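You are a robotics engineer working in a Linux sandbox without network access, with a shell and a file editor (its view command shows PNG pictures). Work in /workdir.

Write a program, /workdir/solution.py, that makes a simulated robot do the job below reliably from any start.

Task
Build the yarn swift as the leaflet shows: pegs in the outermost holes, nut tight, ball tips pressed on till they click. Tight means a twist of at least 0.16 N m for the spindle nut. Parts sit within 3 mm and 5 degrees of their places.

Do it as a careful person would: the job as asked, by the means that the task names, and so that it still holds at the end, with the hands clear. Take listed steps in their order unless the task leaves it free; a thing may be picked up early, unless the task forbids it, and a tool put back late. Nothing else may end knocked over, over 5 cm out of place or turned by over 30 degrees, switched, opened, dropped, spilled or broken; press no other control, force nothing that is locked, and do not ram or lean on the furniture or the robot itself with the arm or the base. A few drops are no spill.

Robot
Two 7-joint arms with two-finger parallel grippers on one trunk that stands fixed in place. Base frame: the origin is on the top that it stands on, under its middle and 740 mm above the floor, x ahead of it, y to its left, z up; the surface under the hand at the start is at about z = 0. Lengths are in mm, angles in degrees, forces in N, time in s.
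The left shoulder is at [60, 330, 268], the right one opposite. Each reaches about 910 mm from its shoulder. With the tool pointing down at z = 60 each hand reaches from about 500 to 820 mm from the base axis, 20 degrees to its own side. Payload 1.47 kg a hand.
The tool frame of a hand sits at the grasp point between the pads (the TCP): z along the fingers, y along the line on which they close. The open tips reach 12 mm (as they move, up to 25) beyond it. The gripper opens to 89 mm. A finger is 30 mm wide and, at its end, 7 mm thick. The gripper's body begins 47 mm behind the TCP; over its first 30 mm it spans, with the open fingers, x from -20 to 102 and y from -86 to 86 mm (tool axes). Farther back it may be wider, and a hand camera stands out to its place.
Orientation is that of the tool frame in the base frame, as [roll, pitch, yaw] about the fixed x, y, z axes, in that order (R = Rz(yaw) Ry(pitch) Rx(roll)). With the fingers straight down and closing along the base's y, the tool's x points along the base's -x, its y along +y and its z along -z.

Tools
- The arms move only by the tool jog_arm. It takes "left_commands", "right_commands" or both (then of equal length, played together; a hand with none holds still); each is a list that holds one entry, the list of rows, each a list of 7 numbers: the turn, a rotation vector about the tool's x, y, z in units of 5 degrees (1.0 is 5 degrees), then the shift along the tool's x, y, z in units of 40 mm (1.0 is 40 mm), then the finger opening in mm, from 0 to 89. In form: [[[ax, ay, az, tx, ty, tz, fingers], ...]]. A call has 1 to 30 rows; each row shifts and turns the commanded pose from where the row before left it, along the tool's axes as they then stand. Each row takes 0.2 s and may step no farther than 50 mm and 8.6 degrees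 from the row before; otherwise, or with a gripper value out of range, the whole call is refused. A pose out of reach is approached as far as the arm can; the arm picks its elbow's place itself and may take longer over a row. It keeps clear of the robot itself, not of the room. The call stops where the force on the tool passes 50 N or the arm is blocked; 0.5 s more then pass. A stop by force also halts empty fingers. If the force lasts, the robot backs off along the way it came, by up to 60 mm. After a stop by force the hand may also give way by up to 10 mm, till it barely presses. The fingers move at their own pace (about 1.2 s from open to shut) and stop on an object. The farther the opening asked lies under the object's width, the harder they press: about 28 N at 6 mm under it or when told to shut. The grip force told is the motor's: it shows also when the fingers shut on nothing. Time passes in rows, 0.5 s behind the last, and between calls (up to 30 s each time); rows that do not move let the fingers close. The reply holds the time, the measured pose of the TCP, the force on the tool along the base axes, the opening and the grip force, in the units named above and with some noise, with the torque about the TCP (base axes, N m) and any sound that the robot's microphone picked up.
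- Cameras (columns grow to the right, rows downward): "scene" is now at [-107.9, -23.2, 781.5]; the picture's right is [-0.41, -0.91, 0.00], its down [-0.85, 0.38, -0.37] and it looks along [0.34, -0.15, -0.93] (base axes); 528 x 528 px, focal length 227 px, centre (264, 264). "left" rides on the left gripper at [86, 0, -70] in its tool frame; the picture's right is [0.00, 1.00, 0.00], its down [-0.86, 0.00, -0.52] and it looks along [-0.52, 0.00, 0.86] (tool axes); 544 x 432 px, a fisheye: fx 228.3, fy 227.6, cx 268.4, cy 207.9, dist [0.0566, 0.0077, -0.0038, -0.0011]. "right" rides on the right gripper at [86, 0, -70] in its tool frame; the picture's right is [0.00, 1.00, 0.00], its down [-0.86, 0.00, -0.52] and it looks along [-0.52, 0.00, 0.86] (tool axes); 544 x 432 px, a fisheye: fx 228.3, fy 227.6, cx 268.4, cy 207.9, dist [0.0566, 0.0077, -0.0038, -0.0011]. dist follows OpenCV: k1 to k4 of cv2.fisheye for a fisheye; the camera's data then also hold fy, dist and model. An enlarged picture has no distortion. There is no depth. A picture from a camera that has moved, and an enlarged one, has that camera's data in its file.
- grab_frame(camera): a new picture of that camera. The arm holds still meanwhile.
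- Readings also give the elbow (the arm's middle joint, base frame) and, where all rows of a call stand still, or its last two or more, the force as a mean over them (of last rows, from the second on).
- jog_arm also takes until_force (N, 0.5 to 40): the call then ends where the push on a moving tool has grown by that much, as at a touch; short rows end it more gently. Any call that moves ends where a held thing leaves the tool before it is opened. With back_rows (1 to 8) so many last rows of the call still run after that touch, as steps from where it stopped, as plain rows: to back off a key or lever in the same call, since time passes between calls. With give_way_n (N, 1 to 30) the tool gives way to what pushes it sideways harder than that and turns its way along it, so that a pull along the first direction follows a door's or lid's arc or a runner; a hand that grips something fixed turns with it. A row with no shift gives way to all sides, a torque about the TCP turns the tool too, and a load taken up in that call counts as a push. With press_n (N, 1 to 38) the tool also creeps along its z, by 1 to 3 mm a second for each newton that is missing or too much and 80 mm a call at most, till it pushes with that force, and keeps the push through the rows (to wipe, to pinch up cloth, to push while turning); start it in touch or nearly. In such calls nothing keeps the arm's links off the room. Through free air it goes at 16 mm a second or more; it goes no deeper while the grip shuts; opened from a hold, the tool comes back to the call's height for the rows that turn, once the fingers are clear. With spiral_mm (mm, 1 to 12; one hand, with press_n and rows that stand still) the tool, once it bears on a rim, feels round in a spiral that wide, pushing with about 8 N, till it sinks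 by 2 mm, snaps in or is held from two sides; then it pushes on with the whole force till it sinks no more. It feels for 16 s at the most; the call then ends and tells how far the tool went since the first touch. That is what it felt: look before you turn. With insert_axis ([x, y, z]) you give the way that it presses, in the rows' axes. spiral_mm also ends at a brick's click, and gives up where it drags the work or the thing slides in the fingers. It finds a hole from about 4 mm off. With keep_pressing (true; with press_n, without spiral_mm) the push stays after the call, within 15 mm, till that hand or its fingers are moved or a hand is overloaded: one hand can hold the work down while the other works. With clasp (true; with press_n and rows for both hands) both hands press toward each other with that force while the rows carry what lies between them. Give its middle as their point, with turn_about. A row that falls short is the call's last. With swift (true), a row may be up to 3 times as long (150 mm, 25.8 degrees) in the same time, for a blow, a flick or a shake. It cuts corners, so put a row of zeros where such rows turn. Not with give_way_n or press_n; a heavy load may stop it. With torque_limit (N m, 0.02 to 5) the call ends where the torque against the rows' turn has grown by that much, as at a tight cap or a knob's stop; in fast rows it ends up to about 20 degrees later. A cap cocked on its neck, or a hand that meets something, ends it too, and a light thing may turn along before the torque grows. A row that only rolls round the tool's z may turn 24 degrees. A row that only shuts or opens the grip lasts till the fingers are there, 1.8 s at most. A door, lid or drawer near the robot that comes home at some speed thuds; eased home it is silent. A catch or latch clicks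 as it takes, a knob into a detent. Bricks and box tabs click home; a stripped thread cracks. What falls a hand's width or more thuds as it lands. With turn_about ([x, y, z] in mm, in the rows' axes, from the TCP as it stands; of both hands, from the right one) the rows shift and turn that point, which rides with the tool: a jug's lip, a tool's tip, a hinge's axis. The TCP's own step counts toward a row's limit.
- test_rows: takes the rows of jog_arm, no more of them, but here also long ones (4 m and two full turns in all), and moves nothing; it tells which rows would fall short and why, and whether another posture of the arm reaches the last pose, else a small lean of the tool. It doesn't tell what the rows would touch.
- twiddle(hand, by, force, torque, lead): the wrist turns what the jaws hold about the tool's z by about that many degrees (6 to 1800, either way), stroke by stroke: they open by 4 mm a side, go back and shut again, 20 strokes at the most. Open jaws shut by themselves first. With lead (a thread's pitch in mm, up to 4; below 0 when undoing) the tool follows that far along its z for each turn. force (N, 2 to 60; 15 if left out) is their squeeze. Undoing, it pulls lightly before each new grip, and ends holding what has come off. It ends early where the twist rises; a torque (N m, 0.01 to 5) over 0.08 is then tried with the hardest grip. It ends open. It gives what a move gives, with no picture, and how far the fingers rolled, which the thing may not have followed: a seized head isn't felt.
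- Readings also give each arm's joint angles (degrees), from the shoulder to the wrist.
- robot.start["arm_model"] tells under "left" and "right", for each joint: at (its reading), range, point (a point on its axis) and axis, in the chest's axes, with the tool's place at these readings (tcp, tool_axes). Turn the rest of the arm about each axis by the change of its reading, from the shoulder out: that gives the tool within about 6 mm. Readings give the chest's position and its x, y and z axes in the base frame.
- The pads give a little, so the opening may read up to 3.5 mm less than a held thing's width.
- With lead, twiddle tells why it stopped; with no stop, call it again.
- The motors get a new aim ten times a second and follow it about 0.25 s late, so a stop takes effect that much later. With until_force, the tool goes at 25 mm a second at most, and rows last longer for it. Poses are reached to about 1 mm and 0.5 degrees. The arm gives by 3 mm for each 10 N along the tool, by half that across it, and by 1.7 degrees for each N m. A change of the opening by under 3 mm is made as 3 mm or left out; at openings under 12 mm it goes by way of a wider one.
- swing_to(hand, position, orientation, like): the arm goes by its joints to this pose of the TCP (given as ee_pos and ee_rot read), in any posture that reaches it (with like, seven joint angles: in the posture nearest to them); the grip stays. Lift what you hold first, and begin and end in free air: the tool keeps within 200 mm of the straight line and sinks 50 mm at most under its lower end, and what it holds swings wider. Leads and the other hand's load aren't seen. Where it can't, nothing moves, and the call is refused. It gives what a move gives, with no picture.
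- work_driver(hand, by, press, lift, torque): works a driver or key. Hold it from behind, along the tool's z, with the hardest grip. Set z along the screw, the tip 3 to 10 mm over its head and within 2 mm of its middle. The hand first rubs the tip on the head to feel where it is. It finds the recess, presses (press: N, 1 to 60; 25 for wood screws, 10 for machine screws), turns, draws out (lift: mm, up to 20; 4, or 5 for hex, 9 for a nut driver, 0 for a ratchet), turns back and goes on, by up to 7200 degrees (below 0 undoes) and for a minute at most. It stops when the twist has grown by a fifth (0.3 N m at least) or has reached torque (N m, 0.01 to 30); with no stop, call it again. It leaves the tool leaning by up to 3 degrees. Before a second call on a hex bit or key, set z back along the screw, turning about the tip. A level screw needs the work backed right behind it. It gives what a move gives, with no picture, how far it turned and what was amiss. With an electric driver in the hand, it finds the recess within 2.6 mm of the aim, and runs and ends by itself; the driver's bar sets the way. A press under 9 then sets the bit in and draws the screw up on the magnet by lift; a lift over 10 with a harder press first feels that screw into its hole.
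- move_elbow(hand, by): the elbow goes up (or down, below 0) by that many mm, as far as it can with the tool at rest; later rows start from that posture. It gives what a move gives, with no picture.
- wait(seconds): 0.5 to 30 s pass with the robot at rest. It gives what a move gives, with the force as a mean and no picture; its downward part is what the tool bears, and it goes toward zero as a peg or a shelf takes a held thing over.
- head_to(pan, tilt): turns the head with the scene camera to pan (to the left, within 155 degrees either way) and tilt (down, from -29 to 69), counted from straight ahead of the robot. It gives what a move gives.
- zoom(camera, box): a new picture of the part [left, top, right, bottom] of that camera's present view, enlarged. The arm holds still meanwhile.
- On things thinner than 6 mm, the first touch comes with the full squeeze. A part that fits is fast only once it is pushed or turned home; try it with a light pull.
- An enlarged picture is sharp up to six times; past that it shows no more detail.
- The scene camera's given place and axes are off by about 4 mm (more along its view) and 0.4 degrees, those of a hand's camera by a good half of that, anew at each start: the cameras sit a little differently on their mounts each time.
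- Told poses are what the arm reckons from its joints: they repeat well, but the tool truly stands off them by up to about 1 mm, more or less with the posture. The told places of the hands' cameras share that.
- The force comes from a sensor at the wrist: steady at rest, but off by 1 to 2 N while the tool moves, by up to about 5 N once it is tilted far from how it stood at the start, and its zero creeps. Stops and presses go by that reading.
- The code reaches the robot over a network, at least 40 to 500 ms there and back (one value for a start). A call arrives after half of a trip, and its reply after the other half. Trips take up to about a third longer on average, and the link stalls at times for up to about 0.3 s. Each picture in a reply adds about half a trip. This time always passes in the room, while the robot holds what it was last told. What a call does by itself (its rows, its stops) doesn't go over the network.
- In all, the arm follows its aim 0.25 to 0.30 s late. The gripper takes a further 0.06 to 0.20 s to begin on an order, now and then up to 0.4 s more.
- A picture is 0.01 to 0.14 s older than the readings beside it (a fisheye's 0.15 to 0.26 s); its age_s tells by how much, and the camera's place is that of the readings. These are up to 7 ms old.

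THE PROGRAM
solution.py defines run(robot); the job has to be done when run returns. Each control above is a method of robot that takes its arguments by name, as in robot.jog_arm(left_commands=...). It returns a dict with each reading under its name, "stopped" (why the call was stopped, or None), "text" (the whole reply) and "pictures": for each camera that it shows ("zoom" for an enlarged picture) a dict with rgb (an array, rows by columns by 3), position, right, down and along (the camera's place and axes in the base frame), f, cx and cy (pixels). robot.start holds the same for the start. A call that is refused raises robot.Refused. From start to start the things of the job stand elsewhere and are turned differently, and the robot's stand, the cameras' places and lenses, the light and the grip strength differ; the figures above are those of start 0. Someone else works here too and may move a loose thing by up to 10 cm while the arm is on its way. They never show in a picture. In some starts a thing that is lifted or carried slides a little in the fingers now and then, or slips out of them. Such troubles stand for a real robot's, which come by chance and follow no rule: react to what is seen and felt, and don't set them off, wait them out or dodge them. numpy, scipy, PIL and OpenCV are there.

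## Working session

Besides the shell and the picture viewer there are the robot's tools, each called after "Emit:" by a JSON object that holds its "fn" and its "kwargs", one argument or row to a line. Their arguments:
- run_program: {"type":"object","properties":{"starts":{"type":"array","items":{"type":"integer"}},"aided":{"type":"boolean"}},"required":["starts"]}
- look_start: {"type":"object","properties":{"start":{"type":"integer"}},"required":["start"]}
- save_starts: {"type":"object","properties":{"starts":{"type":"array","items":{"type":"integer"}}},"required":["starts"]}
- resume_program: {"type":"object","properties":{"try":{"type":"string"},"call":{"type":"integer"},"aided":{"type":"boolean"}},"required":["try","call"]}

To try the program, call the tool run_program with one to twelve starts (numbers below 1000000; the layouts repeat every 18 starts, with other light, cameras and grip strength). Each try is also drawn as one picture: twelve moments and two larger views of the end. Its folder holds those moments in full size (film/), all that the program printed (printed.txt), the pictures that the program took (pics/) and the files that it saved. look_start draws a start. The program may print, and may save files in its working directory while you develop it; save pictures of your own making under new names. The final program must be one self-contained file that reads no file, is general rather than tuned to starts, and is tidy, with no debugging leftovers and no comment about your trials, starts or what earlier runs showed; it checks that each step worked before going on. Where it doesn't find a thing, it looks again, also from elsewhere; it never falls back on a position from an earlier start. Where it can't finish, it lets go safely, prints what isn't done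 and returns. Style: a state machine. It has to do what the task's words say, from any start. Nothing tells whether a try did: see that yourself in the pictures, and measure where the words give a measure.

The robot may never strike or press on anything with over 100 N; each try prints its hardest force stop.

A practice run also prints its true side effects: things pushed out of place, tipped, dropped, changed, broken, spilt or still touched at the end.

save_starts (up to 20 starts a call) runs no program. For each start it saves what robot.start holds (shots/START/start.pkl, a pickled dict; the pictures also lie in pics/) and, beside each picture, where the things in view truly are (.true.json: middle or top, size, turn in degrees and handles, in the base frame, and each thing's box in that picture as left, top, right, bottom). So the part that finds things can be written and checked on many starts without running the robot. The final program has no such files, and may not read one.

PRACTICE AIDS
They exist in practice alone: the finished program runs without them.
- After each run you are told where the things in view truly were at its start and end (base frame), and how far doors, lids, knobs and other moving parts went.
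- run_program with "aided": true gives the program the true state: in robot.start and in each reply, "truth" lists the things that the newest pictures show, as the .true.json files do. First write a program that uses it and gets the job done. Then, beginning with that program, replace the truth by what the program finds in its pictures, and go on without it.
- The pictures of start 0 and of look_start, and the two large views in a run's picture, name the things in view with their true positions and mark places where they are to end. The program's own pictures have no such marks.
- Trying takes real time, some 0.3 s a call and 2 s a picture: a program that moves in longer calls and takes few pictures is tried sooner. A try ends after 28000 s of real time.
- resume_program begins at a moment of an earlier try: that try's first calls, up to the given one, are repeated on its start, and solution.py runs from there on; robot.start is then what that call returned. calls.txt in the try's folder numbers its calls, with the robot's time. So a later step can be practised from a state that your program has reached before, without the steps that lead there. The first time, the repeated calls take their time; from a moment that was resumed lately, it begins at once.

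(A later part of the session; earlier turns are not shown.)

```bash
cd /workdir && sed -n 420,600p src/60_job.py && cat src/30_arms.py
```

```text
        for force in (18, 26, 34):
            push.press(force, -6)
            seated = part.name == 'peg' and push.force >= force and push.height < 2.5
            if hand.clicked or seated or push.force < force:
                break
            push.rock(1.5)
        push.ease_off()
        hand.move(raised(hand.aim, 30), 10)
        self.home = hand.clicked or seated
        if not self.home:
            raise Trouble(f'the {part.name} does not go home')
        return self.check

    def calibrate(self):
        """Measures the base from several sides, which also corrects the place of the hand's camera."""
        hand, base = self.hand, self.part
        hand.set_fingers(70)
        azimuth = heading_of(place_of(base.pose) - hand.chain.shoulder)
        tip, pictures = place_of(base.pose) + UP * SPINDLE_TOP, []
        for turn, back, height in ((-110, 0, 55), (0, 0, 55), (110, 0, 55), (70, 70, 45)):
            self.send(hand, downward(tip + UP * height - flat(azimuth + turn) * back, azimuth + turn))
            pictures.append(hand.look(tip - UP * 50, 50))
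        hand.mount, pose = fit_mount(pictures, base.kind.solids, base.pose)
        base.pose = upright(place_of(pose) * [1, 1, 0], yaw_of(pose))
        return self.tick_off

    def check(self):
        """Looks whether the part sits in its place, if need be from a second side."""
        hand, part = self.hand, self.part
        kind, loose = part.kind, not self.home and part.name in (*PUSH_FITS, 'nut')
        self.let_go()
        solids, height = (PEG_END, PEG_TOP - 5) if part.name == 'peg' else (kind.solids, kind.top)
        for turn in (0, -math.copysign(35, hand.joints[6])):
            if turn:
                hand.move(hand.aim @ upright((0, 0, 0), turn))
            picture = hand.look(place_of(part.pose) + UP * height, 60 if kind.length else 40)
            found = fit([picture], solids, raised(part.pose, 5 * loose),
                        (3, 3, 5 * loose, 0, 0, 3 * bool(kind.length)), (10, 10, 0))
            if found.support > (SEEN if part.name in PUSH_FITS else FAINT):
                break
        else:
            self.offered = False
            raise Trouble(f'the {part.name} is not in its place')
        if loose:
            return self.find_nut if part.name == 'nut' else self.press_home
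        part.pose = found.pose if part.name == 'peg' else frame(place_of(part.pose), found.pose[:3, :3])
        return self.tick_off

    def find_nut(self):
        """Brings the open fingers round a nut that sits loose on the spindle."""
        hand, nut = self.hand, self.part
        found = fit([hand.look(place_of(nut.pose) + UP * nut.kind.top, 40)], nut.kind.solids,
                    raised(nut.pose, 6), (.5, .5, 5, 0, 0, 0), (1, 1, 8))
        if found.support < FAINT:
            raise Trouble('the nut is not seen on the spindle')
        self.send(hand, raised(self.move.put, 50))
        hand.move(raised(self.move.put, max(found.pose[2, 3] - nut.pose[2, 3], 0)), 4, until_force=8)
        return self.screw_down

    def tick_off(self):
        self.part.fitted, self.offered = True, False
        self.troubles = self.choices = self.catches = 0
        self.built.append(self.part)
        return self.measure_cross if self.part.name == 'nut' else self.choose

    def measure_cross(self):
        """Measures how the cross is turned."""
        hand, upper = self.worker, self.built[UPPER_ARM]
        if not hand.load:
            hand.set_fingers(70)
        azimuth = heading_of(place_of(upper.pose) - hand.chain.shoulder)
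        heading = azimuth + wrap(yaw_of(upper.pose) - azimuth, 180)
        self.send(hand, downward(place_of(upper.pose) + UP * (170 if hand.load else 130), heading))
        picture = hand.look(place_of(upper.pose) + flat(heading) * 70, 200)
        solids = upper.kind.solids[:-1]
        found = fit([picture], solids, best_turn(picture, solids, upper.pose, 44), (1, 1, 0, 0, 0, 2), (0, 0, 0))
        self.turn_cross(wrap(yaw_of(found.pose) - yaw_of(upper.pose)))
        return self.bring if hand.load else self.square_cross

    def square_cross(self):
        """If the cross has turned away from the plan, leads it back with the fingers astride one of its arms."""
        hand, upper = self.worker, self.built[UPPER_ARM]
        hub, turn = place_of(upper.pose), wrap(yaw_of(self.site) - yaw_of(upper.pose), 90)
        if abs(turn) < 3:
            return self.choose
        opening = upper.kind.width + FINGER_PLAY
        starts = upright(hub, yaw_of(upper.pose) + np.array(QUARTERS)) @ downward((100, 0, 4 + tip_reach(opening)), 180)
        ends = upright(hub, turn) @ frame(-hub) @ starts
        obstacles = self.room.obstacles(hand, without=self.built[:NUT])
        best = ease(self.room, hand, [starts, ends, raised(starts, HOVER)], obstacles, opening)[0].argmax()
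        self.send(hand, raised(starts[best], HOVER))
        hand.set_fingers(opening)
        hand.move(starts[best], 6, until_force=5)
        hand.set_fingers(upper.kind.width + 2)
        hand.move(ends[best], 2)
        hand.set_fingers(opening)
        self.rise()
        self.turn_cross(turn)
        return self.choose

    def recover(self):
        """Gets the hand into free air. It tries again with what it still holds, or looks for the part."""
        hand, part = self.hand, self.part
        if not hand.holding and hand.opening < 20:
            hand.load = None
            hand.set_fingers(max(hand.width, self.move.width) + FINGER_PLAY if part else 60)
        self.rise()
        if hand.holding:
            self.offered = False
            if self.troubles % 2 == 0 and part.name != 'peg':
                self.move, self.target, self.aside = self.move._replace(put=self.move.pick), part.pose, True
            return self.measure_cross if part.name in PUSH_FITS and not self.aside else self.bring
        hand.load = None
        if self.offered:
            part.pose = self.move.put @ inv(self.move.hold)
            return self.check
        self.part = None
        if part and not part.fitted:
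            if part in self.room.racked():
                self.room.named('rack')[0].lose()
            part.lose()
        if self.room.missing():
            return self.search
        return self.measure_cross if len(self.built) > NUT else self.choose if self.built else self.survey

    def give_up(self):
        """Sets down what the hand holds, and tells what is left."""
        hand = self.hand
        print('Not done:', ', '.join(step.name for step in STEPS[len(self.built):]) or 'clearing the hands')
        with suppress(Trouble):
            self.rise()
            if hand.holding:
                self.send(hand, raised(self.move.pick, HOVER))
                self.touch_down(self.move.pick, 3, 5)
        with suppress(Trouble):
            hand.load = None
            hand.set_fingers(hand.width + FINGER_PLAY)
            self.rise()
            self.park(hand)

    def finish(self):
        for hand in self.hands:
            self.park(hand)
        print('The yarn swift is built.')

    def run(self, state):
        while state:
            try:
                state = state()
            except Trouble as trouble:
                print(trouble)
                self.troubles += 1
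                state = self.recover if self.troubles < TROUBLES else self.give_up


def run(robot):
    job = Job(robot)
    job.run(job.survey)


# ---------------------------------------------------------------- the arms

class Chain:
    """One arm's joints, built from the model that the robot gives."""

    def __init__(self, model, chest):
        self.at = np.array(model['at'])
        self.limits = np.array(model['range'])
        self.points = np.array(model['point']) + chest
        self.axes = unit(np.array(model['axis']))
        self.tcp = np.array(model['tcp']) + chest
        self.tool = Rot.from_matrix(np.array(model['tool_axes']).T).as_matrix()
        self.shoulder = self.points[0]
        points, axes, tool = (v[0] for v in self.forward(np.zeros((1, 7))))
        self.signs = np.sign([axes[0, 2], axes[4, 2], axes[6, 2]])
        self.upper, self.fore = points[3] - points[1], points[4] - points[3]
        self.wrist = place_of(tool) - points[4]

    def forward(self, q):
        """Joint points, joint axes and tool poses for rows of joint angles."""
        turn, shift = np.tile(np.eye(3), (len(q), 1, 1)), np.zeros((len(q), 3))
        points, axes = [], []
        for j in range(7):
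            points.append(turn @ self.points[j] + shift)
            axes.append(turn @ self.axes[j])
            step = Rot.from_rotvec(np.outer(q[:, j] - self.at[j], self.axes[j]), degrees=True)
            turn = turn @ step.as_matrix()
            shift = points[-1] - turn @ self.points[j]
        return np.stack(points, 1), np.stack(axes, 1), frame(turn @ self.tcp + shift, turn @ self.tool)

    def inverse(self, poses):
        """Joint angles with the elbow upright for tool poses, and which of them are in reach."""
        poses = np.reshape(poses, (-1, 4, 4))
        z = poses[:, :3, 2]
        upper, fore = norm(self.upper), norm(self.fore)
        hub = place_of(poses) - self.wrist[2] * z - self.shoulder
        out = unit(hub * [1, 1, 0])
        side = unit(out - z * dot(out, z)[:, None])
        for _ in range(8):
            wrist = hub + self.wrist[0] * side
            ahead, span = np.sign(dot(wrist, out)), np.maximum(norm(wrist), 1.)
            azimuth = heading_of(wrist * ahead[:, None])
            rise = np.arctan2(norm(wrist[:, :2]) * ahead, wrist[:, 2])
            a, b = (np.arccos(np.clip((m * m + span ** 2 - n * n) / (2 * m * span), -1, 1))
                    for m, n in ((upper, fore), (fore, upper)))
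            pitch = rise + b - math.atan2(self.fore[0], self.fore[2])
            axis = flat(azimuth) * np.sin(pitch)[:, None] + UP * np.cos(pitch)[:, None]
            normal = flat(azimuth + 90)
            hinge = np.cross(axis, z)
            hinge = unit(hinge * np.sign(dot(hinge, normal))[:, None] + 1e-3 * normal)
            before, side = side, unit(np.cross(z, hinge))

        def angle(start, end, about):
            return np.degrees(np.arctan2(dot(np.cross(start, end), about), dot(start, end)))

        shoulder = np.degrees(rise - a - math.atan2(self.upper[0], self.upper[2]))
        q = np.stack([azimuth * self.signs[0], shoulder, 0 * azimuth, np.degrees(pitch) - shoulder,
                      angle(normal, hinge, axis) * self.signs[1], angle(axis, z, hinge),
                      angle(side, poses[:, :3, 0], z) * self.signs[2]], 1)
        ok = (span < upper + fore - 12) & (span > 90) & (norm(side - before) < .01)
        ok &= np.all((q > self.limits[:, 0] + 4) & (q < self.limits[:, 1] - 4), 1)
        return q, ok


SHUT_TIP = 24.3


def tip_reach(opening):
    """How far the fingertips stand beyond the TCP."""
    return float(np.interp(opening, (22, 32, 45, 60, 75, 89), (25, 24.7, 23.5, 20.9, 17, 12)))


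class Hand:
    """An arm with its gripper and camera. aim is the pose that the motors were last given."""

    def __init__(self, robot, name, readings):
        self.robot, self.name, self.readings = robot, name, readings
        self.chain = Chain(robot.start['arm_model'][name], np.array(robot.start['chest position']))
        lens = robot.start['pictures'][name]
        self.eye = inv(self.pose) @ Picture(lens).told
        self.lens = np.array([[lens['f'], 0, lens['cx']], [0, lens['fy'], lens['cy']], [0, 0, 1]])
        self.distortion, self.picture_size = np.array(lens['dist'], float), lens['rgb'].shape[1::-1]
        self.mount = np.eye(4)
        self.aim, self.opening, self.trail = self.pose, min(self.width, 89.), []
        self.load, self.load_pose, self.clicked = None, None, False

    def reading(self, what):
        return np.array(self.readings[f'{self.name}_{what}'], float)

    @property
    def pose(self):
        return frame(self.reading('ee_pos'), Rot.from_euler('xyz', self.reading('ee_rot'), degrees=True).as_matrix())

    @property
    def joints(self):
        return self.reading('joint angles')

    @property
    def width(self):
        return float(self.reading('width'))

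    @property
    def thrust(self):
        """How hard the hand presses down."""
        return float(self.reading('contact_force')[2])

    @property
    def holding(self):
        return self.load is not None and self.width > 3 and self.reading('finger_force') > 10

    def call(self, control, **arguments):
        try:
            reply = getattr(self.robot, control)(**arguments)
        except self.robot.Refused as refusal:
            raise Trouble(f'{control} was refused: {refusal}') from refusal
        self.readings.update({key: value for key, value in reply.items() if key != 'pictures'})
        heard = reply['text'].partition('heard:')[2]
        self.clicked |= 'snap' in heard or 'click' in heard
        return reply

    def jog(self, poses, **options):
        """One row to each of the poses. Tells why the call stopped early, if it did."""
        rows = [[*(turn_between(a, b) / 5), *(place_of(inv(a) @ b) / 40), self.opening]
                for a, b in zip([self.aim, *poses], poses)]
        stopped = self.call('jog_arm', **{f'{self.name}_commands': [np.array(rows).tolist()]}, **options)['stopped']
        if 'press_n' in options:
            self.aim = self.pose
        elif stopped:
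            way = unit(place_of(poses[-1]) - place_of(self.aim))
            self.aim = shifted(self.aim, way * dot(way, place_of(self.pose) - place_of(self.aim)))
        else:
            self.aim = poses[-1]
        if norm(place_of(self.aim) - place_of(self.pose)) > 8 + .6 * norm(self.reading('contact_force')):
            self.aim = self.pose
            return stopped or 'fell short'
        return stopped

    def glide(self, goal, step=30., **options):
        """Moves in a straight line, by step mm a row. Tells why it stopped early, if it did."""
        count = math.ceil(max(norm(place_of(goal) - place_of(self.aim)) / step,
                              norm(turn_between(self.aim, goal)) / min(step / 2, 7), 1e-3))
        poses = [between(self.aim, goal, (k + 1) / count) for k in range(count)]
        for first in range(0, count, 30):
            stopped = self.jog(poses[first:first + 30], **options)
            if stopped:
                return stopped
        return None

    def move(self, goal, step=30., **options):
        stopped = self.glide(goal, step, **options)
        if stopped:
            raise Trouble(f'the {self.name} hand was stopped: {stopped}')

    def home_in(self, goal, tolerance=.35):
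        """Comes down on a pose, again and again with the miss taken out, as the joints have play."""
        aim = goal
        for _ in range(3):
            self.move(raised(aim, 8))
            self.jog([raised(aim, 4), aim])
            miss = place_of(goal) - place_of(self.pose)
            if norm(miss[:2]) < tolerance:
                break
            aim = shifted(aim, .7 * miss)

    def swing(self, goal, joints):
        """Goes by the joints to a pose. Where the robot won't swing, the tool is led along the same way."""
        angles = Rot.from_matrix(goal[:3, :3]).as_euler('xyz', degrees=True)
        try:
            stopped = self.call('swing_to', hand=self.name, position=place_of(goal).tolist(),
                                orientation=angles.tolist(), like=joints.tolist())['stopped']
        except Trouble:
            way = np.linspace(self.joints, joints, 2 + int(abs(joints - self.joints).max() / 10))
            for pose in [*self.chain.forward(way)[2][1:-1], goal]:
                self.move(pose)
            return
        self.aim = self.pose if stopped else goal
        if stopped:
            raise Trouble(f'the {self.name} arm was stopped: {stopped}')

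    def set_fingers(self, opening):
        self.opening = float(np.clip(opening, 0, 89))
        for _ in range(3):
            before = self.width
            self.jog([self.aim] * 2)
            if abs(self.width - self.opening) < 2 or abs(self.width - before) < .5 or self.reading('finger_force') > 15:
                break

    def look(self, point, radius):
        """An enlarged picture of what lies within radius of a point."""
        local = carry(inv(self.pose @ self.eye), point)
        middle = cv2.fisheye.distortPoints(local[None, None, :2] / max(local[2], 1.), self.lens, self.distortion)[0, 0]
        half = int(np.clip(self.lens[0, 0] * radius / norm(local), 36, 140))
        corner = np.clip(middle - half, 0, np.array(self.picture_size) - 2 * half).astype(int)
        return self.zoom([*corner.tolist(), *(corner + 2 * half).tolist()])

    def zoom(self, box):
        data = self.call('zoom', camera=self.name, box=box)['pictures']['zoom']
        return Picture(data, self.mount, (self.pose, self.width, tip_reach(self.width)))


def tipping(hub, point, angle):
    """How the cross moves when it tips on its spindle, down on the side of a point."""
    out = unit((point - hub) * [1, 1, 0])
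    return frame(hub + 10 * out) @ nudge([0, 0, 0, *(np.cross(UP, out) * angle)]) @ frame(-hub - 10 * out)


class Push:
    """A push at the end of an arm. The cross tips on its spindle under it, so the hand follows that arc.

    seat is the tool's pose with the part home and the cross level; height tells how far the part is from home.
    """
    PLAY, SLACK, GIVE = 4.3, .7, .11

    def __init__(self, hand, hub, seat, height):
        self.hand, self.hub, self.seat = hand, hub, seat
        self.rest, self.lead = hand.thrust, UP * height
        self.follow([self.tipped(shifted(seat, self.lead), angle) for angle in np.linspace(0, self.PLAY, 10)])

    def tipped(self, pose, angle):
        return tipping(self.hub, place_of(self.seat), angle) @ pose

    def follow(self, poses):
        stopped = self.hand.jog(poses)
        if stopped:
            raise Trouble(f'the push was stopped: {stopped}')
        self.force = self.hand.thrust - self.rest
        self.angle = self.PLAY + self.SLACK + self.GIVE * self.force
        *self.drift, self.height = place_of(self.tipped(self.hand.pose, -self.angle)) - place_of(self.seat)

    def press(self, force, lowest):
        """Goes deeper till the part clicks, the force is reached or the height is down to lowest."""
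        while not self.hand.clicked and self.force < force and self.height > lowest:
            by = np.clip(.6 * (force - self.force), 1, 2.5)
            self.lead = self.lead - [*(.4 * np.array(self.drift)), by]
            self.follow([self.tipped(shifted(self.seat, self.lead + UP * left), self.angle) for left in (by / 2, 0)])

    def rock(self, radius):
        """Circles about the line of the push, to free a part that has tilted or caught on an edge."""
        leads = [*(self.lead + radius * flat(np.arange(0, 361, 45))), self.lead]
        self.follow([self.tipped(shifted(self.seat, lead), self.angle) for lead in leads])

    def ease_off(self):
        """Takes the force off and lets the cross come back level."""
        slack, shares = UP * self.height, np.linspace(1, 0, 12)
        leads = slack + np.outer(np.maximum(2 * shares - 1, 0), self.lead - slack)
        self.hand.jog([self.tipped(shifted(self.seat, lead), self.angle * s) for lead, s in zip(leads, shares)])
```

```bash
cd /workdir && cat src/40_room.py src/50_plan.py
```

```text
# ---------------------------------------------------------------- keeping clear of things

# A box about a pose; radius rounds its upright edges outward and pad all of them.
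Obstacle = namedtuple('Obstacle', 'pose half radius pad', defaults=(0., 0.))
TABLE_FAR, WALL_GAP = 750., 85.
# Nearer than this to the other arm, or to a shoulder's column, the robot may refuse a move.
ARM_GAP, COLUMN_GAP = 64., 16.
LEAFLET_SLANT, LEAFLET_LEAN = 305., 30.


def post(x, y, radius, bottom, top):
    return Obstacle(frame((x, y, (bottom + top) / 2)), (0, 0, (top - bottom) / 2), radius)


MAST = [post(0, 0, 52, 0, 98), Obstacle(nudge([-72, 0, 450, 0, -4.6, 0]), (0, 0, 380), 34.)]


def obstacles_of(name, pose):
    kind = KINDS[name]
    if name == 'leaflet':
        sheet = pose @ nudge([0, 0, 0, -LEAFLET_LEAN, 0, 0]) @ frame((0, 0, LEAFLET_SLANT / 2))
        return [Obstacle(sheet, (kind.length / 2, 2, LEAFLET_SLANT / 2)),
                Obstacle(pose @ frame((0, 230, kind.top / 2)), (kind.length / 2, 80, kind.top / 2))]
    middle, half = pose @ frame((0, 0, (kind.bottom + kind.top) / 2)), (kind.top - kind.bottom) / 2
    if not kind.length:
        return [Obstacle(middle, (0, 0, half), kind.width / 2)]
    found = [Obstacle(middle, (kind.length / 2, kind.width / 2, half))]
    if name == 'base':
        found.append(Obstacle(pose @ frame((0, 0, SPINDLE_TOP / 2)), (0, 0, SPINDLE_TOP / 2), 4.))
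    return found


def gaps(obstacles, balls):
    """The least distance between the obstacles and each row of balls (x, y, z, radius)."""
    centres = balls[..., :3].reshape(-1, 3).T
    least = np.full(centres.shape[1], 999.)
    for o in obstacles:
        x, y, z = abs(o.pose[:3, :3].T @ (centres - place_of(o.pose)[:, None])) - np.reshape(o.half, (3, 1))
        side = np.sqrt(np.maximum(x, 0) ** 2 + np.maximum(y, 0) ** 2) + np.minimum(np.maximum(x, y), 0) - o.radius
        gap = np.sqrt(np.maximum(side, 0) ** 2 + np.maximum(z, 0) ** 2) + np.minimum(np.maximum(side, z), 0)
        least = np.minimum(least, gap - o.pad)
    return (least.reshape(balls.shape[:-1]) - balls[..., 3]).min(-1)


def placed(poses, balls):
    """Balls given in a frame, at each of that frame's poses."""
    centres = balls[:, :3] @ np.swapaxes(poses[..., :3, :3], -1, -2) + place_of(poses)[..., None, :]
    return np.concatenate([centres, np.broadcast_to(balls[:, 3:], centres.shape[:-1] + (1,))], -1)


def part_balls(name):
    kind = KINDS[name]
    if kind.length:
        end = (kind.length - kind.width) / 2 + 4
        return np.array([(x, 0, kind.top / 2, kind.width / 2) for x in np.linspace(-end, end, int(end / 10))])
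    heights = np.arange(kind.bottom + 7, kind.top, 14) if name == 'peg' else [kind.top / 2]
    return np.array([(0, 0, z, kind.width / 2) for z in heights])


def gripper_balls(opening):
    pad, tip, knuckle = opening / 2, tip_reach(opening), 33 + .43 * opening
    half = [(x, pad + 3.5, tip - 4, 4) for x in (-11, 0, 11)]
    half += [(x, pad + 6, tip - back, 6.5) for x in (-9, 9) for back in (15, 27)]
    half += [(0, pad + 16, -14, 15), (0, knuckle, -34, 16), (0, 28, -64, 20), (0, 16, -112, 34), (-34, 8, -92, 20)]
    middle = [(0, 0, -66, 19), (50, 0, -80, 18), (86, 0, -72, 20), (0, 0, -160, 44)]
    return np.array(half + [(x, -y, z, r) for x, y, z, r in half] + middle)


def arm_balls(chain, q):
    """Balls along the upper arm and along the rest of the arm, and the tool's poses."""
    points, axes, tool = chain.forward(q)
    shoulder, top, elbow, wrist, hub = (points[:, j] for j in (1, 2, 3, 4, 6))
    fore = unit(axes[:, 4] * np.sign(dot(axes[:, 4], wrist - elbow))[:, None])

    def stack(*balls):
        return np.stack([np.c_[centre, np.full(len(q), radius)] for centre, radius in balls], 1)

    upper = stack((shoulder, 68), *((shoulder + (top - shoulder) * share, 62) for share in (.25, .5, .75)))
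    rest = stack((elbow, 80), *((wrist - fore * back, 56) for back in (280, 210, 140, 70)), (wrist, 60),
                 (hub, 44), (hub - tool[:, :3, 2] * 50, 48), (hub - tool[:, :3, 2] * 97, 56))
    return upper, rest, tool


def shortest_way(chain, nodes, clearance, margin):
    """The joint angles on the way from the first node to the second; near these two it may pass closer than margin."""
    allowed = np.minimum(clearance(nodes) - 3, margin)
    cost = norm((nodes[:, None] - nodes) * [1, 1, 1, .7, .3, .3, .3]) + 25
    clear = set()
    while True:
        before = dijkstra(cost, indices=0, return_predecessors=True)[1]
        if before[1] < 0:
            return None
        path = [1]
        while path[0]:
            path.insert(0, before[path[0]])
        for a, b in set(zip(path, path[1:])) - clear:
            line = np.linspace(nodes[a], nodes[b], 6 + int(abs(nodes[b] - nodes[a]).max() / 2))
            gone = np.r_[0, np.cumsum(norm(np.diff(place_of(chain.forward(line)[2]), axis=0)))] * margin / 250
            needed = np.minimum(allowed[a] + gone, allowed[b] + gone[-1] - gone)
            if np.any(clearance(line) < np.minimum(needed, margin)):
                cost[a, b] = cost[b, a] = 0
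                break
            clear.add((a, b))
        else:
            return nodes[path[1:]]


class Room:
    """What stands where, and ways for the arms between it."""
    MARGIN = 25.

    def __init__(self, hands, table_sides):
        self.hands, self.table_sides, self.leeway = hands, table_sides, 0.
        self.parts = [Part(name) for name in KIT]

    def named(self, *names):
        return [part for part in self.parts if part.name in names]

    def missing(self):
        return [part for part in self.parts if part.pose is None]

    def shapes(self, parts):
        return [o for part in parts if part.pose is not None for o in obstacles_of(part.name, part.pose)]

    def take_stock(self, pictures):
        """Looks for the missing parts in pictures from high up; fainter signs count for one that was seen before."""
        seen = {}
        for part in self.missing():
            if part in self.racked():
                continue
            patches = [part.kind.patch] + ['tipped base'] * bool(part.name == 'base' and part.misses)
            same = [other for other in self.parts if other.kind.patch == patches[0]]
            if patches[0] not in seen:
                seen[patches[0]] = [(s, place_of(picture.pose)) for picture, patch in product(pictures, patches)
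                                    for s in sight(picture, patch, len(same) + 2, .7 if part.misses else 1)]
            taken = MAST + self.columns() + self.shapes(other for other in self.parts if other not in self.racked())
            tall = self.shapes(other for other in same if other.fitted or other.name == 'peg')
            free = [s for s, eye in seen[patches[0]] if gaps(taken, np.array([[*place_of(s.pose)[:2], 3, 6]])) > 0
                    and gaps(tall, np.linspace([*place_of(s.pose), 6], [*eye, 6], 60)) > 0]
            if free:
                part.find(max(free, key=lambda s: s.score - .1 * sum(
                    norm(place_of(s.pose - miss)) < 15 for miss in part.misses)).pose)
                self.fill_rack()

    def racked(self):
        """The pegs that have not left the rack."""
        return [peg for peg in self.named('peg') if not (peg.fitted or peg.misses)]

    def fill_rack(self):
        rack, = self.named('rack')
        for peg, x in zip(self.named('peg'), RACK_PLACES):
            if rack.pose is not None and peg in self.racked():
                peg.pose = rack.pose @ frame((x, 0, rack.kind.top))

    def walls(self):
        return [Obstacle(frame((0, self.table_sides[0] - WALL_GAP - 500, 0)), (2000, 500, 2000)),
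                Obstacle(frame((TABLE_FAR + WALL_GAP + 500, 0, 0)), (500, 2000, 2000))]

    def columns(self):
        return [post(*hand.chain.shoulder[:2], 64, 0, 290) for hand in self.hands]

    def obstacles(self, hand, without=()):
        """Everything that a hand's arm has to keep clear of, but the table."""
        found = self.walls() + MAST + [column._replace(pad=COLUMN_GAP - self.leeway) for column in self.columns()]
        for other in self.hands:
            if other is not hand:
                upper, rest, tool = arm_balls(other.chain, other.joints[None])
                balls = np.vstack([upper[0], rest[0], placed(tool[0], gripper_balls(other.opening)[-8:])])
                found += [Obstacle(frame(ball[:3]), (0, 0, 0), 0., ball[3] + ARM_GAP - self.leeway) for ball in balls]
        return found + self.shapes(part for part in self.parts if part is not hand.load and part not in without)

    def clearance(self, hand, q, obstacles, tool_balls):
        """How far the arm, with these balls at its tool, keeps from the obstacles and from itself."""
        upper, rest, tool = arm_balls(hand.chain, q)
        carried = placed(tool, tool_balls)
        apart = norm(carried[:, :, None, :3] - upper[:, None, :, :3]) - carried[:, :, None, 3] - upper[:, None, :, 3]
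        return np.minimum.reduce([gaps(obstacles, np.hstack([rest, carried])), apart.min((1, 2)),
                                  gaps(self.walls(), upper) + self.MARGIN])

    def route(self, hand, start, goal, obstacles, tool_balls):
        """Joint angles to swing through, one after the other, from start to goal; or None."""
        obstacles = obstacles + [Obstacle(frame((0, 0, -500)), (2000, 2000, 500))]
        ends = hand.chain.forward(np.stack([start, goal]))[2]
        vias = [raised(end, by) for end in ends for by in (40, 90, 150, 220)]
        vias += [shifted(end, (by, 0, by / 2)) for end in ends for by in (70, 150)]
        foot = hand.chain.shoulder * [1, 1, 0]
        for share in (0, .5, 1):
            pose = hand.chain.forward((start + (goal - start) * share)[None])[2][0]
            out = unit(place_of(pose) * [1, 1, 0] - foot)
            vias += [frame(foot + out * radius + UP * z, pose[:3, :3])
                     for radius in (240, 340, 440) for z in (200, 290, 380)]
        q, ok = hand.chain.inverse(np.array(vias))
        q = np.vstack([q[ok], *hand.trail])

        def clearance(joints):
            return self.clearance(hand, joints, obstacles, tool_balls)

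        for margin in (self.MARGIN, self.MARGIN / 3):
            path = shortest_way(hand.chain, np.vstack([start, goal, q[clearance(q) > margin]]), clearance, margin)
            if path is not None:
                return path
        return None

    def travel(self, hand, goal):
        """Swings a hand, with what it holds, to a pose in free air."""
        q, ok = hand.chain.inverse(goal)
        balls = gripper_balls(hand.width)
        if hand.load:
            balls = np.vstack([balls, placed(hand.load_pose, part_balls(hand.load.name))])
        path = self.route(hand, hand.joints, q[0], self.obstacles(hand), balls) if ok[0] else None
        if path is None:
            raise Trouble(f'the {hand.name} hand has no free way to {place_of(goal).round()}')
        stops, hand.trail = [], [hand.joints, *path]
        for a, b in zip(hand.trail, path):
            count = 1 + int(abs(b - a)[0] / 75)
            stops += [a + (b - a) * (k + 1) / count for k in range(count)]
        for joints in stops[:-1]:
            hand.swing(hand.chain.forward(joints[None])[2][0], joints)
        hand.swing(goal, stops[-1])


# ---------------------------------------------------------------- planning

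HOVER, FINGER_PLAY, FINGER_HALF = 70., 14., 15.
ARM_LEVEL = 70.
QUARTERS = (0, 90, 180, 270)
LOWER_ARM, UPPER_ARM, NUT = 4, 5, 7

# A step of the leaflet: the part, the step whose part carries it, and its place on that part.
Step = namedtuple('Step', 'name on place')
STEPS = [
    Step('base', None, np.eye(4)),
    Step('foot', 0, upright((0, 0, 0), 90)),
    Step('spacer', 0, frame((0, 0, 22))),
    Step('washer', 0, frame((0, 0, 62))),
    Step('lower arm', 0, frame((0, 0, ARM_LEVEL))),
    Step('upper arm', LOWER_ARM, upright((0, 0, 0), 90)),
    Step('washer', 0, frame((0, 0, ARM_LEVEL + 18))),
    Step('nut', 0, frame((0, 0, ARM_LEVEL + 28))),
    *(Step('peg', arm, upright(flat(yaw) * PEG_RADIUS + UP * 18, yaw))
      for arm in (LOWER_ARM, UPPER_ARM) for yaw in (0, 180)),
    *(Step('ball', peg, frame((0, 0, PEG_SHOULDER))) for peg in range(8, 12)),
]

# How a part is taken: the width between the fingers, how low their tips may go, and the choices
# of lean, of the place along a bar and of the camera's heading.
Grip = namedtuple('Grip', 'width floor leans offsets headings', defaults=((0,), (0,)))
GRIPS = {
    'base': Grip(8.2, 58, (0, 15, 28), (0,), range(0, 180, 15)),
    'foot': Grip(40, 2.5, (0, 12), (68,)),
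    'lower arm': Grip(34, 2, (0, 12, -12), (44, 70), (180, 0)),
    'upper arm': Grip(34, 2, (0, 12, -12), (44, 70), (180, 0)),
    'spacer': Grip(38, 27, (0, 12, -12)),
    'washer': Grip(32, 1, (0, 7, -7)),
    'nut': Grip(30.5, 3, (0,)),
    'peg': Grip(14, 45, (0, 15, -15, 30)),
    'ball': Grip(27.8, 1.5, (0, 12, -12)),
}
# Leans that only serve to fetch a small part out of a tight corner.
STEEP_LEANS = (0, 12, 20, 27, 33, -20, -27, -35, -45)
# The hand can lean this far either way at the table, so it rights a fallen part by up to their difference.
LEAST_LEAN, MOST_LEAN = -62, 33
FALLEN_LEANS = (LEAST_LEAN, -45, -20, 0, 20, MOST_LEAN)
FALLEN_OFFSETS = {'base': (34, 60), 'peg': (6, -24, 34), 'ball': (-2,)}

# A push fit: the heights over its seat at which a part meets its mate, gets tight, stays on by itself
# and is handed over to the fingertips; and the steps of force that the fingers' hold bears.
PushFit = namedtuple('PushFit', 'meets tight stays enough forces')
PUSH_FITS = {'peg': PushFit(PEG_STEM, 12.5, 10.5, 4, (7, 11, 14)),
             'ball': PushFit(PEG_TOP - PEG_SHOULDER, 9.5, 8, 6, (3.5, 5, 6.5))}
PUSH_TILT = 7.

# hold is the tool's pose in the part's frame; pick and put are the tool's poses in the room.
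Move = namedtuple('Move', 'score hand part width hold pick put')


def grip_of(part, steep):
    grip = GRIPS[part.name]
    if part.fallen:
        offsets = FALLEN_OFFSETS.get(part.name, (0,))
        grip = Grip(44 if part.name == 'spacer' else grip.width, 1.5, FALLEN_LEANS, offsets, (180, 0))
        return grip if steep else grip._replace(offsets=offsets[:1], headings=(180,))
    return grip._replace(leans=STEEP_LEANS) if steep and not part.kind.length else grip


def holds_of(part, grip):
    """Tool poses in a part's frame, each with its drawback."""
    found, toll = [], .06 if part.fallen else 12 / max(*grip.leans, 1)
    for lean, offset, heading in product(grip.leans, grip.offsets, grip.headings):
        # The fingers' lower corner stands so near that their slanting edge meets the part low down.
        side, a = math.copysign(1, lean), math.radians(abs(lean))
        beside = min(FINGER_HALF * math.cos(a), min(part.kind.top / 4, 4) / max(math.tan(a), .01))
        corner = downward((offset, 0, grip.floor) + flat(heading) * side * beside, heading, lean)
        found.append((inv(part.rest) @ corner @ frame((-side * FINGER_HALF, 0, -tip_reach(grip.width))),
                      abs(lean) * toll + abs(offset - grip.offsets[0]) / 3))
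    return found


def spins(name, pose):
    """A part's pose at each heading that will do as well."""
    turns = upright((0, 0, 0), np.arange(0., 360, 180 if KINDS[name].length else 15))
    return frame(place_of(pose), turns[:, :3, :3] @ pose[:3, :3])


def alike(part):
    """The poses in which a part would lie just as it does."""
    return spins(part.name, part.pose) if abs(part.pose[2, 2]) > .99 else part.pose[None]


def needs_righting(part):
    return part.fallen and part.name not in ('base', 'peg')


def next_poses(part, target):
    """Where a part may go next: to the target or, if it has to be righted first, less tilted to where it lies."""
    if not needs_righting(part):
        return spins(part.name, target)
    now = round(tilt_of(part.pose))
    least = now + LEAST_LEAN - MOST_LEAN
    tilt = min([rest for rest in RESTS[part.name] if least <= rest < now], default=least)
    return spins(part.name, part.ground @ resting(part.name, tilt))


def rise_over(name, target):
    """How far over its place a part is brought, so that the camera sees that place."""
    if name in PUSH_FITS or tilt_of(target) > 5 or target[2, 3] < 1 and name != 'foot':
        return 60.
    return SPINDLE_TOP - target[2, 3] + (30 if KINDS[name].length else 62 if name == 'spacer' else 42)


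def ease(room, hand, stops, obstacles, opening):
    """How well a hand can work at each of some poses: a score and the joint angles.

    stops holds these poses and, alike, the others that it passes on the same errand.
    """
    q, ok = hand.chain.inverse(np.concatenate(stops))
    gap = np.full(len(q), -1.)
    if ok.any():
        gap[ok] = room.clearance(hand, q[ok], obstacles, gripper_balls(opening))
    score = np.minimum(gap, 20) - np.maximum(abs(q[:, 6]) - 60, 0) / 20 - np.maximum(abs(q[:, 3] - 104) - 64, 0) / 2
    return np.where(gap > 2, score, -np.inf).reshape(len(stops), -1).min(0), q[:len(stops[0])]


def stops_for(room, name, puts, target):
    """The tool's poses over a part's place, on it and, where it is pushed on, with the cross tipped."""
    stops = [puts, raised(puts, rise_over(name, target))]
    if name in PUSH_FITS and target[2, 3] > ARM_LEVEL:
        hub = place_of(room.named('base')[0].pose) + UP * ARM_LEVEL
        stops.append(tipping(hub, place_of(target), PUSH_TILT) @ puts)
    return stops


def moves_for(room, hand, part, targets, steep=False):
    """Ways for one hand to bring a part to one of the target poses, which share one place."""
    grip, target = grip_of(part, steep), targets[0]
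    obstacles, opening = room.obstacles(hand, without=[part]), grip.width + FINGER_PLAY
    below = [p for p in room.parts if p.fitted and norm(place_of(p.pose)[:2] - place_of(target)[:2]) < 10]
    beside = room.obstacles(hand, without=[part] + below)
    found = []
    for hold, drawback in holds_of(part, grip):
        picks, puts = alike(part) @ hold, targets @ hold
        if not LEAST_LEAN - 1 < math.degrees(math.atan2(-puts[0, 2, 0], -puts[0, 2, 2])) < MOST_LEAN + 1:
            continue
        pick_scores, pick_q = ease(room, hand, [picks, raised(picks, HOVER)], obstacles, opening)
        if pick_scores.max() == -np.inf:
            continue
        put_scores, put_q = ease(room, hand, stops_for(room, part.name, puts, target), beside, opening)
        scores = pick_scores[:, None] + put_scores - abs(pick_q[:, None, 6] - put_q[:, 6]) / 40 - drawback
        for i, j in zip(*np.unravel_index(np.argsort(-scores, None)[:4], scores.shape)):
            if scores[i, j] > -np.inf:
                found.append(Move(scores[i, j], hand, part, grip.width, hold, picks[i], puts[j]))
    return found


def can_carry(room, move):
    """Whether a free way leads from where a part is lifted to where it is lowered."""
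    hand, name, load_pose = move.hand, move.part.name, inv(move.hold)
    ends = np.stack([raised(move.pick, HOVER), raised(move.put, rise_over(name, move.put @ load_pose))])
    q = hand.chain.inverse(ends)[0]
    balls = np.vstack([gripper_balls(move.width), placed(load_pose, part_balls(name))])
    obstacles = room.obstacles(hand, without=[move.part])
    return room.clearance(hand, q, obstacles, balls).min() > 1 and room.route(hand, *q, obstacles, balls) is not None


def best_of(room, moves):
    return next((move for move in sorted(moves, key=lambda move: -move.score)[:8] if can_carry(room, move)), None)


def moves_toward(room, hand, parts, target):
    return [move for part in parts for move in moves_for(room, hand, part, next_poses(part, target))]


def rank_sites(room, hand, near):
    """Poses for the base foot near a pose, by the room that they leave the swift and the hand."""
    base, = room.named('base')
    grid = lattice(np.arange(-100., 241, 10), np.arange(-200., 201, 10), np.arange(-85., 86, 5))
    sites = upright(place_of(near) + grid * [1, 1, 0], yaw_of(near) + grid[:, 2])
    fixed = room.walls() + MAST + room.columns()
    lying = fixed + room.shapes(p for p in room.parts if p is not base)
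    standing = fixed + room.shapes(room.named('leaflet', 'rack'))
    standing += [post(*place_of(p.pose)[:2], 60 if p.kind.length else 30, 0, 200)
                 for p in room.named('lower arm', 'upper arm', 'washer', 'nut', 'peg', 'ball')]

    def cross(radii, z, radius):
        return np.array([(*(flat(yaw) * r)[:2], z, radius) for yaw in QUARTERS for r in radii])

    ends = placed(sites, cross([PEG_RADIUS], 0, 0))[..., :2]
    spans = norm(ends - hand.chain.shoulder[:2])
    score = np.minimum.reduce([norm(place_of(sites)[:, :2] - hand.chain.shoulder[:2]) - 195,
                               spans.min(1) - 130, 620 - spans.max(1), ends[..., 0].min(1) - 60,
                               ends[..., 1].min(1) - room.table_sides[0], room.table_sides[1] - ends[..., 1].max(1)])
    for obstacles, balls in ((lying, cross(range(30, 140, 26), 11, 22)),
                             (standing, np.vstack([cross(range(80, 210, 25), 78, 19), cross([PEG_RADIUS], 170, 25)]))):
        open_ = score > 0
        score[open_] = np.minimum(score[open_], gaps(obstacles, placed(sites[open_], balls)))
    score = np.minimum(score, 45) - norm(grid[:, :2]) / 60 - abs(grid[:, 2]) / 40 - 999 * (score < 5)
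    while score.max() > -100:
        best = score.argmax()
        yield sites[best]
        score[norm((grid - grid[best]) * [1, 1, 2]) < 35] = -999


def landings(room, worker, part, target):
    """The part as it would lie at free places from which the worker can bring it on; the handiest first."""
    room, (right, left) = copy(room), room.table_sides
    room.parts = [other for other in room.parts if other is not part]
    taken = MAST + room.columns() + room.shapes(room.parts)
    spots = lattice(np.arange(60., 520, 30), np.arange(right + 60, left - 60, 30), [0.])
    spots = spots[gaps(taken, placed(frame(spots), np.array([(0, 0, z, 60) for z in (10, 70, 130)]))) > 0]
    spots = spots[np.argsort(norm(spots - place_of(part.pose + target) / 2))]
    for spot, turn in product(spots[:120:5], (0, 45, -45, 90) if part.fallen or part.kind.length else (0,)):
        landing = Part(part.name, upright(spot, heading_of(worker.chain.shoulder - spot) + turn) @ part.rest)
        balls = placed(landing.pose, part_balls(part.name))
        if (np.all((balls[:, 0] > 0) & (balls[:, 1] > right) & (balls[:, 1] < left)) and gaps(taken, balls) > 15
                and any(move.score > 10 for move in moves_toward(room, worker, [landing], target))):
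            yield landing


def best_relay(room, worker, parts, target):
    """A move that sets one of the parts down where the worker can take it."""
    for hand, part in product(sorted(room.hands, key=lambda h: h is not worker), parts):
        for landing in islice(landings(room, worker, part, target), 12):
            move = best_of(room, moves_for(room, hand, part, alike(landing), steep=True))
            if move:
                return move
    return None


def rehearse(room, hand, site):
    """How many of the steps a hand can do with the base at a site."""
    room, built = copy(room), []
    room.parts = [copy(part) for part in room.parts]
    for step in STEPS:
        target = site if step.on is None else built[step.on].pose @ step.place
        spare = [part for part in room.named(step.name) if not part.fitted]
        move = best_of(room, moves_toward(room, hand, spare, target))
        part = move.part if move else spare[0]
        if not move and (part.kind.length and not part.misses or not any(landings(room, hand, part, target))):
            break
        part.pose, part.fitted = target, True
        built.append(part)
    return len(built)
```

```bash
cd /workdir && ls runs 2>/dev/null | tail -15; ls; cat dev/lib.py; cat dev/lg.sh; cat dev/pushes.sh; cat dev/trailer.py
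```

```text
033_start35
034_start21
035_start21
036_start36
036_start38
036_start39
036_start42
036_start43
036_start44
036_start45
036_start48
036_start49
036_start50
036_start51
036_start53
dev
pics
runs
shots
solution.py
src
start0
tmp
import glob, json, sys, time, pickle, os
for _f in sorted(glob.glob('/workdir/src/*.py')): exec(compile(open(_f).read(), _f, 'exec'))
np.set_printoptions(precision=2, suppress=True, linewidth=160)
def load(f):
    c=json.load(open(f[:-4]+'.json'))
    for k in ('position','right','down','along','dist'):
        if k in c: c[k]=np.array(c[k],float)
    c['rgb']=cv2.imread(f)[...,::-1].copy(); return c
def pic(run,i,mount=np.eye(4)): return Picture(load(glob.glob(f'/workdir/runs/{run}*/pics/{i:03d}_*.png')[0]),mount)
def draw(p,solids,pose,text=''):
    im=p.rgb.astype(np.uint8)[...,::-1].copy(); t=Trace(p,solids,pose)
    for u in t.pixels: cv2.circle(im,tuple(int(v*16) for v in u),22,(0,255,0),-1,cv2.LINE_AA,4)
    cv2.putText(im,text,(4,22),0,.7,(0,255,255),2); return im
def sheet(ims,cols,size,out='/workdir/tmp/a.png'):
    ims=[cv2.resize(i,(size,size*i.shape[0]//i.shape[1]),interpolation=cv2.INTER_AREA) for i in ims]
    ims+=[0*ims[0]]*(-len(ims)%cols)
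    cv2.imwrite(out,np.vstack([np.hstack(ims[i:i+cols]) for i in range(0,len(ims),cols)]))
class FakeRobot:
    class Refused(Exception): pass
    def __init__(s,st): s.start=pickle.load(open(f'/workdir/shots/{st}/start.pkl','rb'))
def fake_room(st):
    r=FakeRobot(st); rd={k:v for k,v in r.start.items() if k!='pictures'}
    hands=[Hand(r,n,rd) for n in('left','right')]; room=Room(hands,pickle.load(open('/workdir/tmp/sides.pkl','rb'))[st]); room.parts=[]
    L=pickle.load(open('/workdir/tmp/layouts.pkl','rb'))[st]
    for k,v in L.items():
        v=sorted(v,key=lambda p:p[1,3]); names={'foot':['base','foot'],'arm':['lower arm','upper arm']}.get(k,[k]*4)
        room.parts+=[Part(n,p) for n,p in zip(names,v)]
    room.parts+=[Part('peg',L['rack'][0]@frame((x,0,22))) for x in RACK_PLACES]
    return room
def topview(room,extra=(),text=''):
    im=np.full((300,620,3),255,np.uint8); y0=room.table_sides[1]+60
    def px(p): return (int((y0-p[1])*.4),int((650-p[0])*.4))
    def box(o,c):
        h=np.array(o.half,float)
        if h[0]==0 and abs(o.pose[2,2])<.5: cv2.line(im,px(carry(o.pose,-h)),px(carry(o.pose,h)),(0,160,0),5)
        elif h[0]==0: cv2.circle(im,px(place_of(o.pose)),int(o.radius*.4),c,1)
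        else: cv2.polylines(im,[cv2.convexHull(np.array([px(carry(o.pose,h*[a,b,d])) for a in(-1,1) for b in(-1,1) for d in(-1,1)]))],True,c,1)
    for o in room.walls()+MAST+room.columns(): box(o,(0,0,0))
    for p in room.parts:
        for o in obstacles_of(p.name,p.pose): box(o,(0,0,200) if p.name=='ball' else (150,80,0))
    for n,p in extra:
        for o in obstacles_of(n,p): box(o,(0,160,0))
    cv2.putText(im,text,(4,18),0,.55,(0,0,0),1); return im
def state(run,call):
    G=globals()
    class U(pickle.Unpickler):
        def persistent_load(s,i): return None if i=='robot' else G[i]
    return U(open(glob.glob(f'/workdir/runs/{run}*/state_{call:04d}.pkl')[0],'rb')).load()[0]
def logged(run,n):
    """picture, solids, guess, result of a logged fit"""
    d=glob.glob(f'/workdir/runs/{run}*')[0]
    rec=[r for r in pickle.load(open(d+'/fits.pkl','rb')) if r[0]==n][0]; told,pose,gr=rec[2][0]
    best=None
    for f in glob.glob(d+'/pics/*zoom.json'):
        c=json.load(open(f)); e=norm(np.array(c['position'])-place_of(told))+norm(np.array(c['along'])-told[:3,2])*50
        if e<.5:
            P=Picture(load(f[:-5]+'.png'),inv(told)@pose,gr); k=(abs(P.project(carry(rec[4],[0,0,np.mean([s[1][0] if s[0]=='Drum' else 10 for s in rec[7]])]))-272).max())
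            if best is None or k<best[0]: best=(k,P)
    return best[1],[globals()[a](*b) for a,b in rec[7]],rec[3],rec[4]
from scipy.spatial import cKDTree
def dims(factory,views,free=None):
    """views: (picture, pose, free axes 'xyz')"""
    d=np.array(factory.__defaults__,float); d0=d.copy(); poses=[v[1] for v in views]
    for it in range(7):
        T=[]
        for k,(P,_,ax) in enumerate(views):
            r=fit([P],factory(*d),poses[k],[5*('x' in ax),5*('y' in ax),5*('z' in ax),0,0,0],(3*('x' in ax),3*('y' in ax),0) if it==0 else (0,0,0)); poses[k]=r.pose
            t=Trace(P,factory(*d),r.pose); t.snap(P.slopes(1.3),1.4 if it<3 else .6); T.append(t)
        def res(v):
            out=[]
            for k,(P,_,ax) in enumerate(views):
                t=T[k]; X=poses[k]@frame(v[len(d)+3*k:][:3]*[a in ax for a in 'xyz']); eye=carry(inv(X),place_of(P.pose))
                pts,tg=(np.vstack(a) for a in zip(*(e for s in factory(*v[:len(d)]) for e in s.edges(eye))))
                _,j=cKDTree(pts).query(t.points); pts,tg=pts[j],tg[j]
                u=P.project(carry(X,pts)); n=unit((P.project(carry(X,pts+.1*tg))-u)[:,::-1]*[1,-1]); n*=np.sign(np.sum(n*t.normals,1))[:,None]
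                out.append(t.weights*np.sum((u-t.edges)*n,1)/t.scale)
            return np.concatenate(out)
        v=np.r_[d,np.zeros(3*len(views))]; r=res(v); J=np.clip(np.stack([(res(v+1e-3*e)-r)/1e-3 for e in np.eye(len(v))],1),-4,4); w=1/(1+(r/.3)**2)
        v=v-np.linalg.solve(J.T@(w[:,None]*J)+.3*np.eye(len(v)),J.T@(w*r)); d=v[:len(d)]
        poses=[X@frame(v[len(d)+3*k:][:3]) for k,X in enumerate(poses)]
    print(factory.__name__,dict(zip(factory.__code__.co_varnames,d.round(2).tolist())))
    ims=[]
    for (P,G,ax),X in zip(views,poses):
        r=fit([P],factory(*d),X,[5,5,5,0,0,0],(0,0,0)); print('  ',place_of(X),place_of(inv(G)@X),'free',place_of(inv(X)@r.pose),'%.2f'%r.support); ims.append(draw(P,factory(*d),X))
    return ims
def gather(runs,want):
    """(run, fit number, who, picture, solids, result) of logged fits for which want(who, solids, rec) holds"""
    out=[]
    for d in runs:
        recs=pickle.load(open(d+'/fits.pkl','rb')); pics=[(f,json.load(open(f))) for f in sorted(glob.glob(d+'/pics/*zoom.json'))]
        who={int(l.split()[1]):l.split()[2] for l in open(d+'/log.txt') if l.startswith('  fit ')}
        for r in recs:
            S=[globals()[a](*b) for a,b in r[7]]
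            if not want(who[r[0]],S,r): continue
            told,pose,gr=r[2][0]; best=None
            for f,c in pics:
                if norm(np.array(c['position'])-place_of(told))+norm(np.array(c['along'])-told[:3,2])*50<.05:
                    P=Picture(load(f[:-5]+'.png'),inv(told)@pose,gr); best=P
            if best: out.append((d[-2:],r[0],who[r[0]],best,S,r[4]))
    return out
#!/bin/bash
# lg.sh run [from-pattern]
sed 's/  */ /g; s/\[ /[/g; s/ \]/]/g; s/until_force/uf/; s/jog_a/j/' /workdir/runs/$1/log.txt | grep -v "^ File\|^ ~\|^ state\|^ try\|^ else\|^ raise\|^Traceback\|^ while" | cut -c1-${2:-220}
#!/bin/bash
# one line for each push
awk '/^STATE (push_in|press_home)/{printf "\n%s c%s b%s %s:",$2,$4,$6,$7} /push F/{printf " %s/%s%s",$3,$5,($NF=="rock"?"r":"")} /heard:/{printf " <%s>",$NF} /^TROUBLE/{printf " !!"} /fit .*measure_(load|seat)/&&/sup/{last=$0}' /workdir/runs/$1/log.txt; echo


# ======== development wrapper
import builtins, pickle, io, base64, zlib, time, traceback, os
np.set_printoptions(precision=1, suppress=True, linewidth=200)
_log = open('log.txt', 'w')
def log(*a): builtins.print(*a, file=_log, flush=True)
def print(*a): log('PRINT', *a); builtins.print(*a)
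_G = globals(); _N = {'calls': 0, 'fits': 0, 'sheet': []}
class _Proxy:
    def __init__(s, r): s._r = r; s.start = r.start; s.Refused = r.Refused
    def __getattr__(s, name):
        def f(**k):
            _N['calls'] += 1
            h = k.get('hand') or k.get('camera') or ('left' if 'left_commands' in k else 'right')
            try: o = getattr(s._r, name)(**k)
            except s.Refused as e: log(' ', _N['calls'], name, 'REFUSED', e); raise
            if name in ('zoom', 'grab_frame'): return o
            ex = {a: b for a, b in k.items() if 'commands' not in a and a not in ('hand', 'position', 'orientation', 'like')}
            g = lambda w: np.array(o[h + '_' + w])
            txt = [l for l in o['text'].split('\n') if l.strip() and not l.startswith(('left_', 'right_', 'chest', 'head pan', 'time_s', 'right joints', 'left joints'))]
            log(' ', _N['calls'], '%.0fs' % o['time_s'], name[:5], h[0], len(k[h + '_commands'][0]) if name == 'jog_arm' else '', ex or '', g('ee_pos'), g('ee_rot'), 'F', g('contact_force'), 'T', (g('ft_torque') * 100).round().astype(int), 'w', g('width'), g('finger_force'), *[t[:22] if 'changed by as much' in t else t for t in txt])
            return o
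        return f
class _P(pickle.Pickler):
    def persistent_id(s, o):
        if isinstance(o, _Proxy): return 'robot'
        if isinstance(o, type) and _G.get(o.__name__) is o: return o.__name__
class _U(pickle.Unpickler):
    def persistent_load(s, i): return s.robot if i == 'robot' else _G[i]
def _draw(p, solids, pose, text):
    im = p.rgb.astype(np.uint8)[..., ::-1].copy()
    for u in Trace(p, solids, pose).pixels: cv2.circle(im, tuple(int(v * 16) for v in u), 24, (0, 255, 0), -1, cv2.LINE_AA, 4)
    cv2.putText(im, text, (4, 28), 0, .9, (0, 255, 255), 2); return im
_fit = fit
def fit(pictures, solids, guess, spread, search, *k):
    r = _fit(pictures, solids, guess, spread, search, *k); _N['fits'] += 1
    who = traceback.extract_stack()[-2].name
    if who.startswith('<'): who = traceback.extract_stack()[-3].name
    log('  fit', _N['fits'], who, 'sup %.2f' % r.support, 'n', len(r.traces[0].points), 'at', place_of(r.pose), 'd', place_of(inv(guess) @ r.pose), turn_between(guess, r.pose))
    cv2.imwrite('fit_%03d.jpg' % _N['fits'], _draw(pictures[0], solids, r.pose, '%d %s %.2f' % (_N['fits'], who, r.support)))
    _FITS.append((_N['fits'], _N['calls'], [(p.told, p.pose, p.gripper) for p in pictures], guess, r.pose, spread, search, [(type(x).__name__, tuple(x)) for x in solids])); pickle.dump(_FITS, open('fits.pkl', 'wb'))
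    return r
_FITS = []
_shows = shows
def shows(*a):
    r = _shows(*a); log('  shows %.2f' % r); return r
_fit_mount = fit_mount
def fit_mount(*a):
    m, p = _fit_mount(*a); log('  mount', place_of(m), (turn_between(np.eye(4), m) * 10), 'body', place_of(p), yaw_of(p)); return m, p
_follow = Push.follow
def _f(s, poses):
    _follow(s, poses); log('     push F %.1f h %.1f' % (s.force, s.height), np.array(s.drift), 'rock' if traceback.extract_stack()[-2].name == 'rock' else '')
Push.follow = _f
def _wrap(name):
    f = getattr(Job, name)
    def g(self):
        if not _N.get('depth'):
            b = io.BytesIO(); _P(b).dump((self, name)); open('state_%04d.pkl' % _N['calls'], 'wb').write(b.getvalue())
        log('STATE', name, 'call', _N['calls'], 'built', len(self.built), self.part.name if self.part else '')
        try: return f(self)
        except Trouble as t: log('TROUBLE', t); raise
    g.__name__ = name; setattr(Job, name, g)
import inspect, re
for _n in _STATES: _wrap(_n)
_run = run
def run(robot):
    r = _Proxy(robot)
    try:
        if _RESUME:
            u = _U(io.BytesIO(zlib.decompress(base64.b64decode(_RESUME[1])))); u.robot = r; job, name = u.load(); _N['calls'] = _RESUME[0]
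            if 'experiment' in _G: return experiment(job, name)
            if hasattr(job, 'run'): return job.run(getattr(job, name))
            state = getattr(job, name)
            while state: state = state()
        else: _run(r)
    except Exception:
        log(traceback.format_exc()); builtins.print(traceback.format_exc()[-400:])
```

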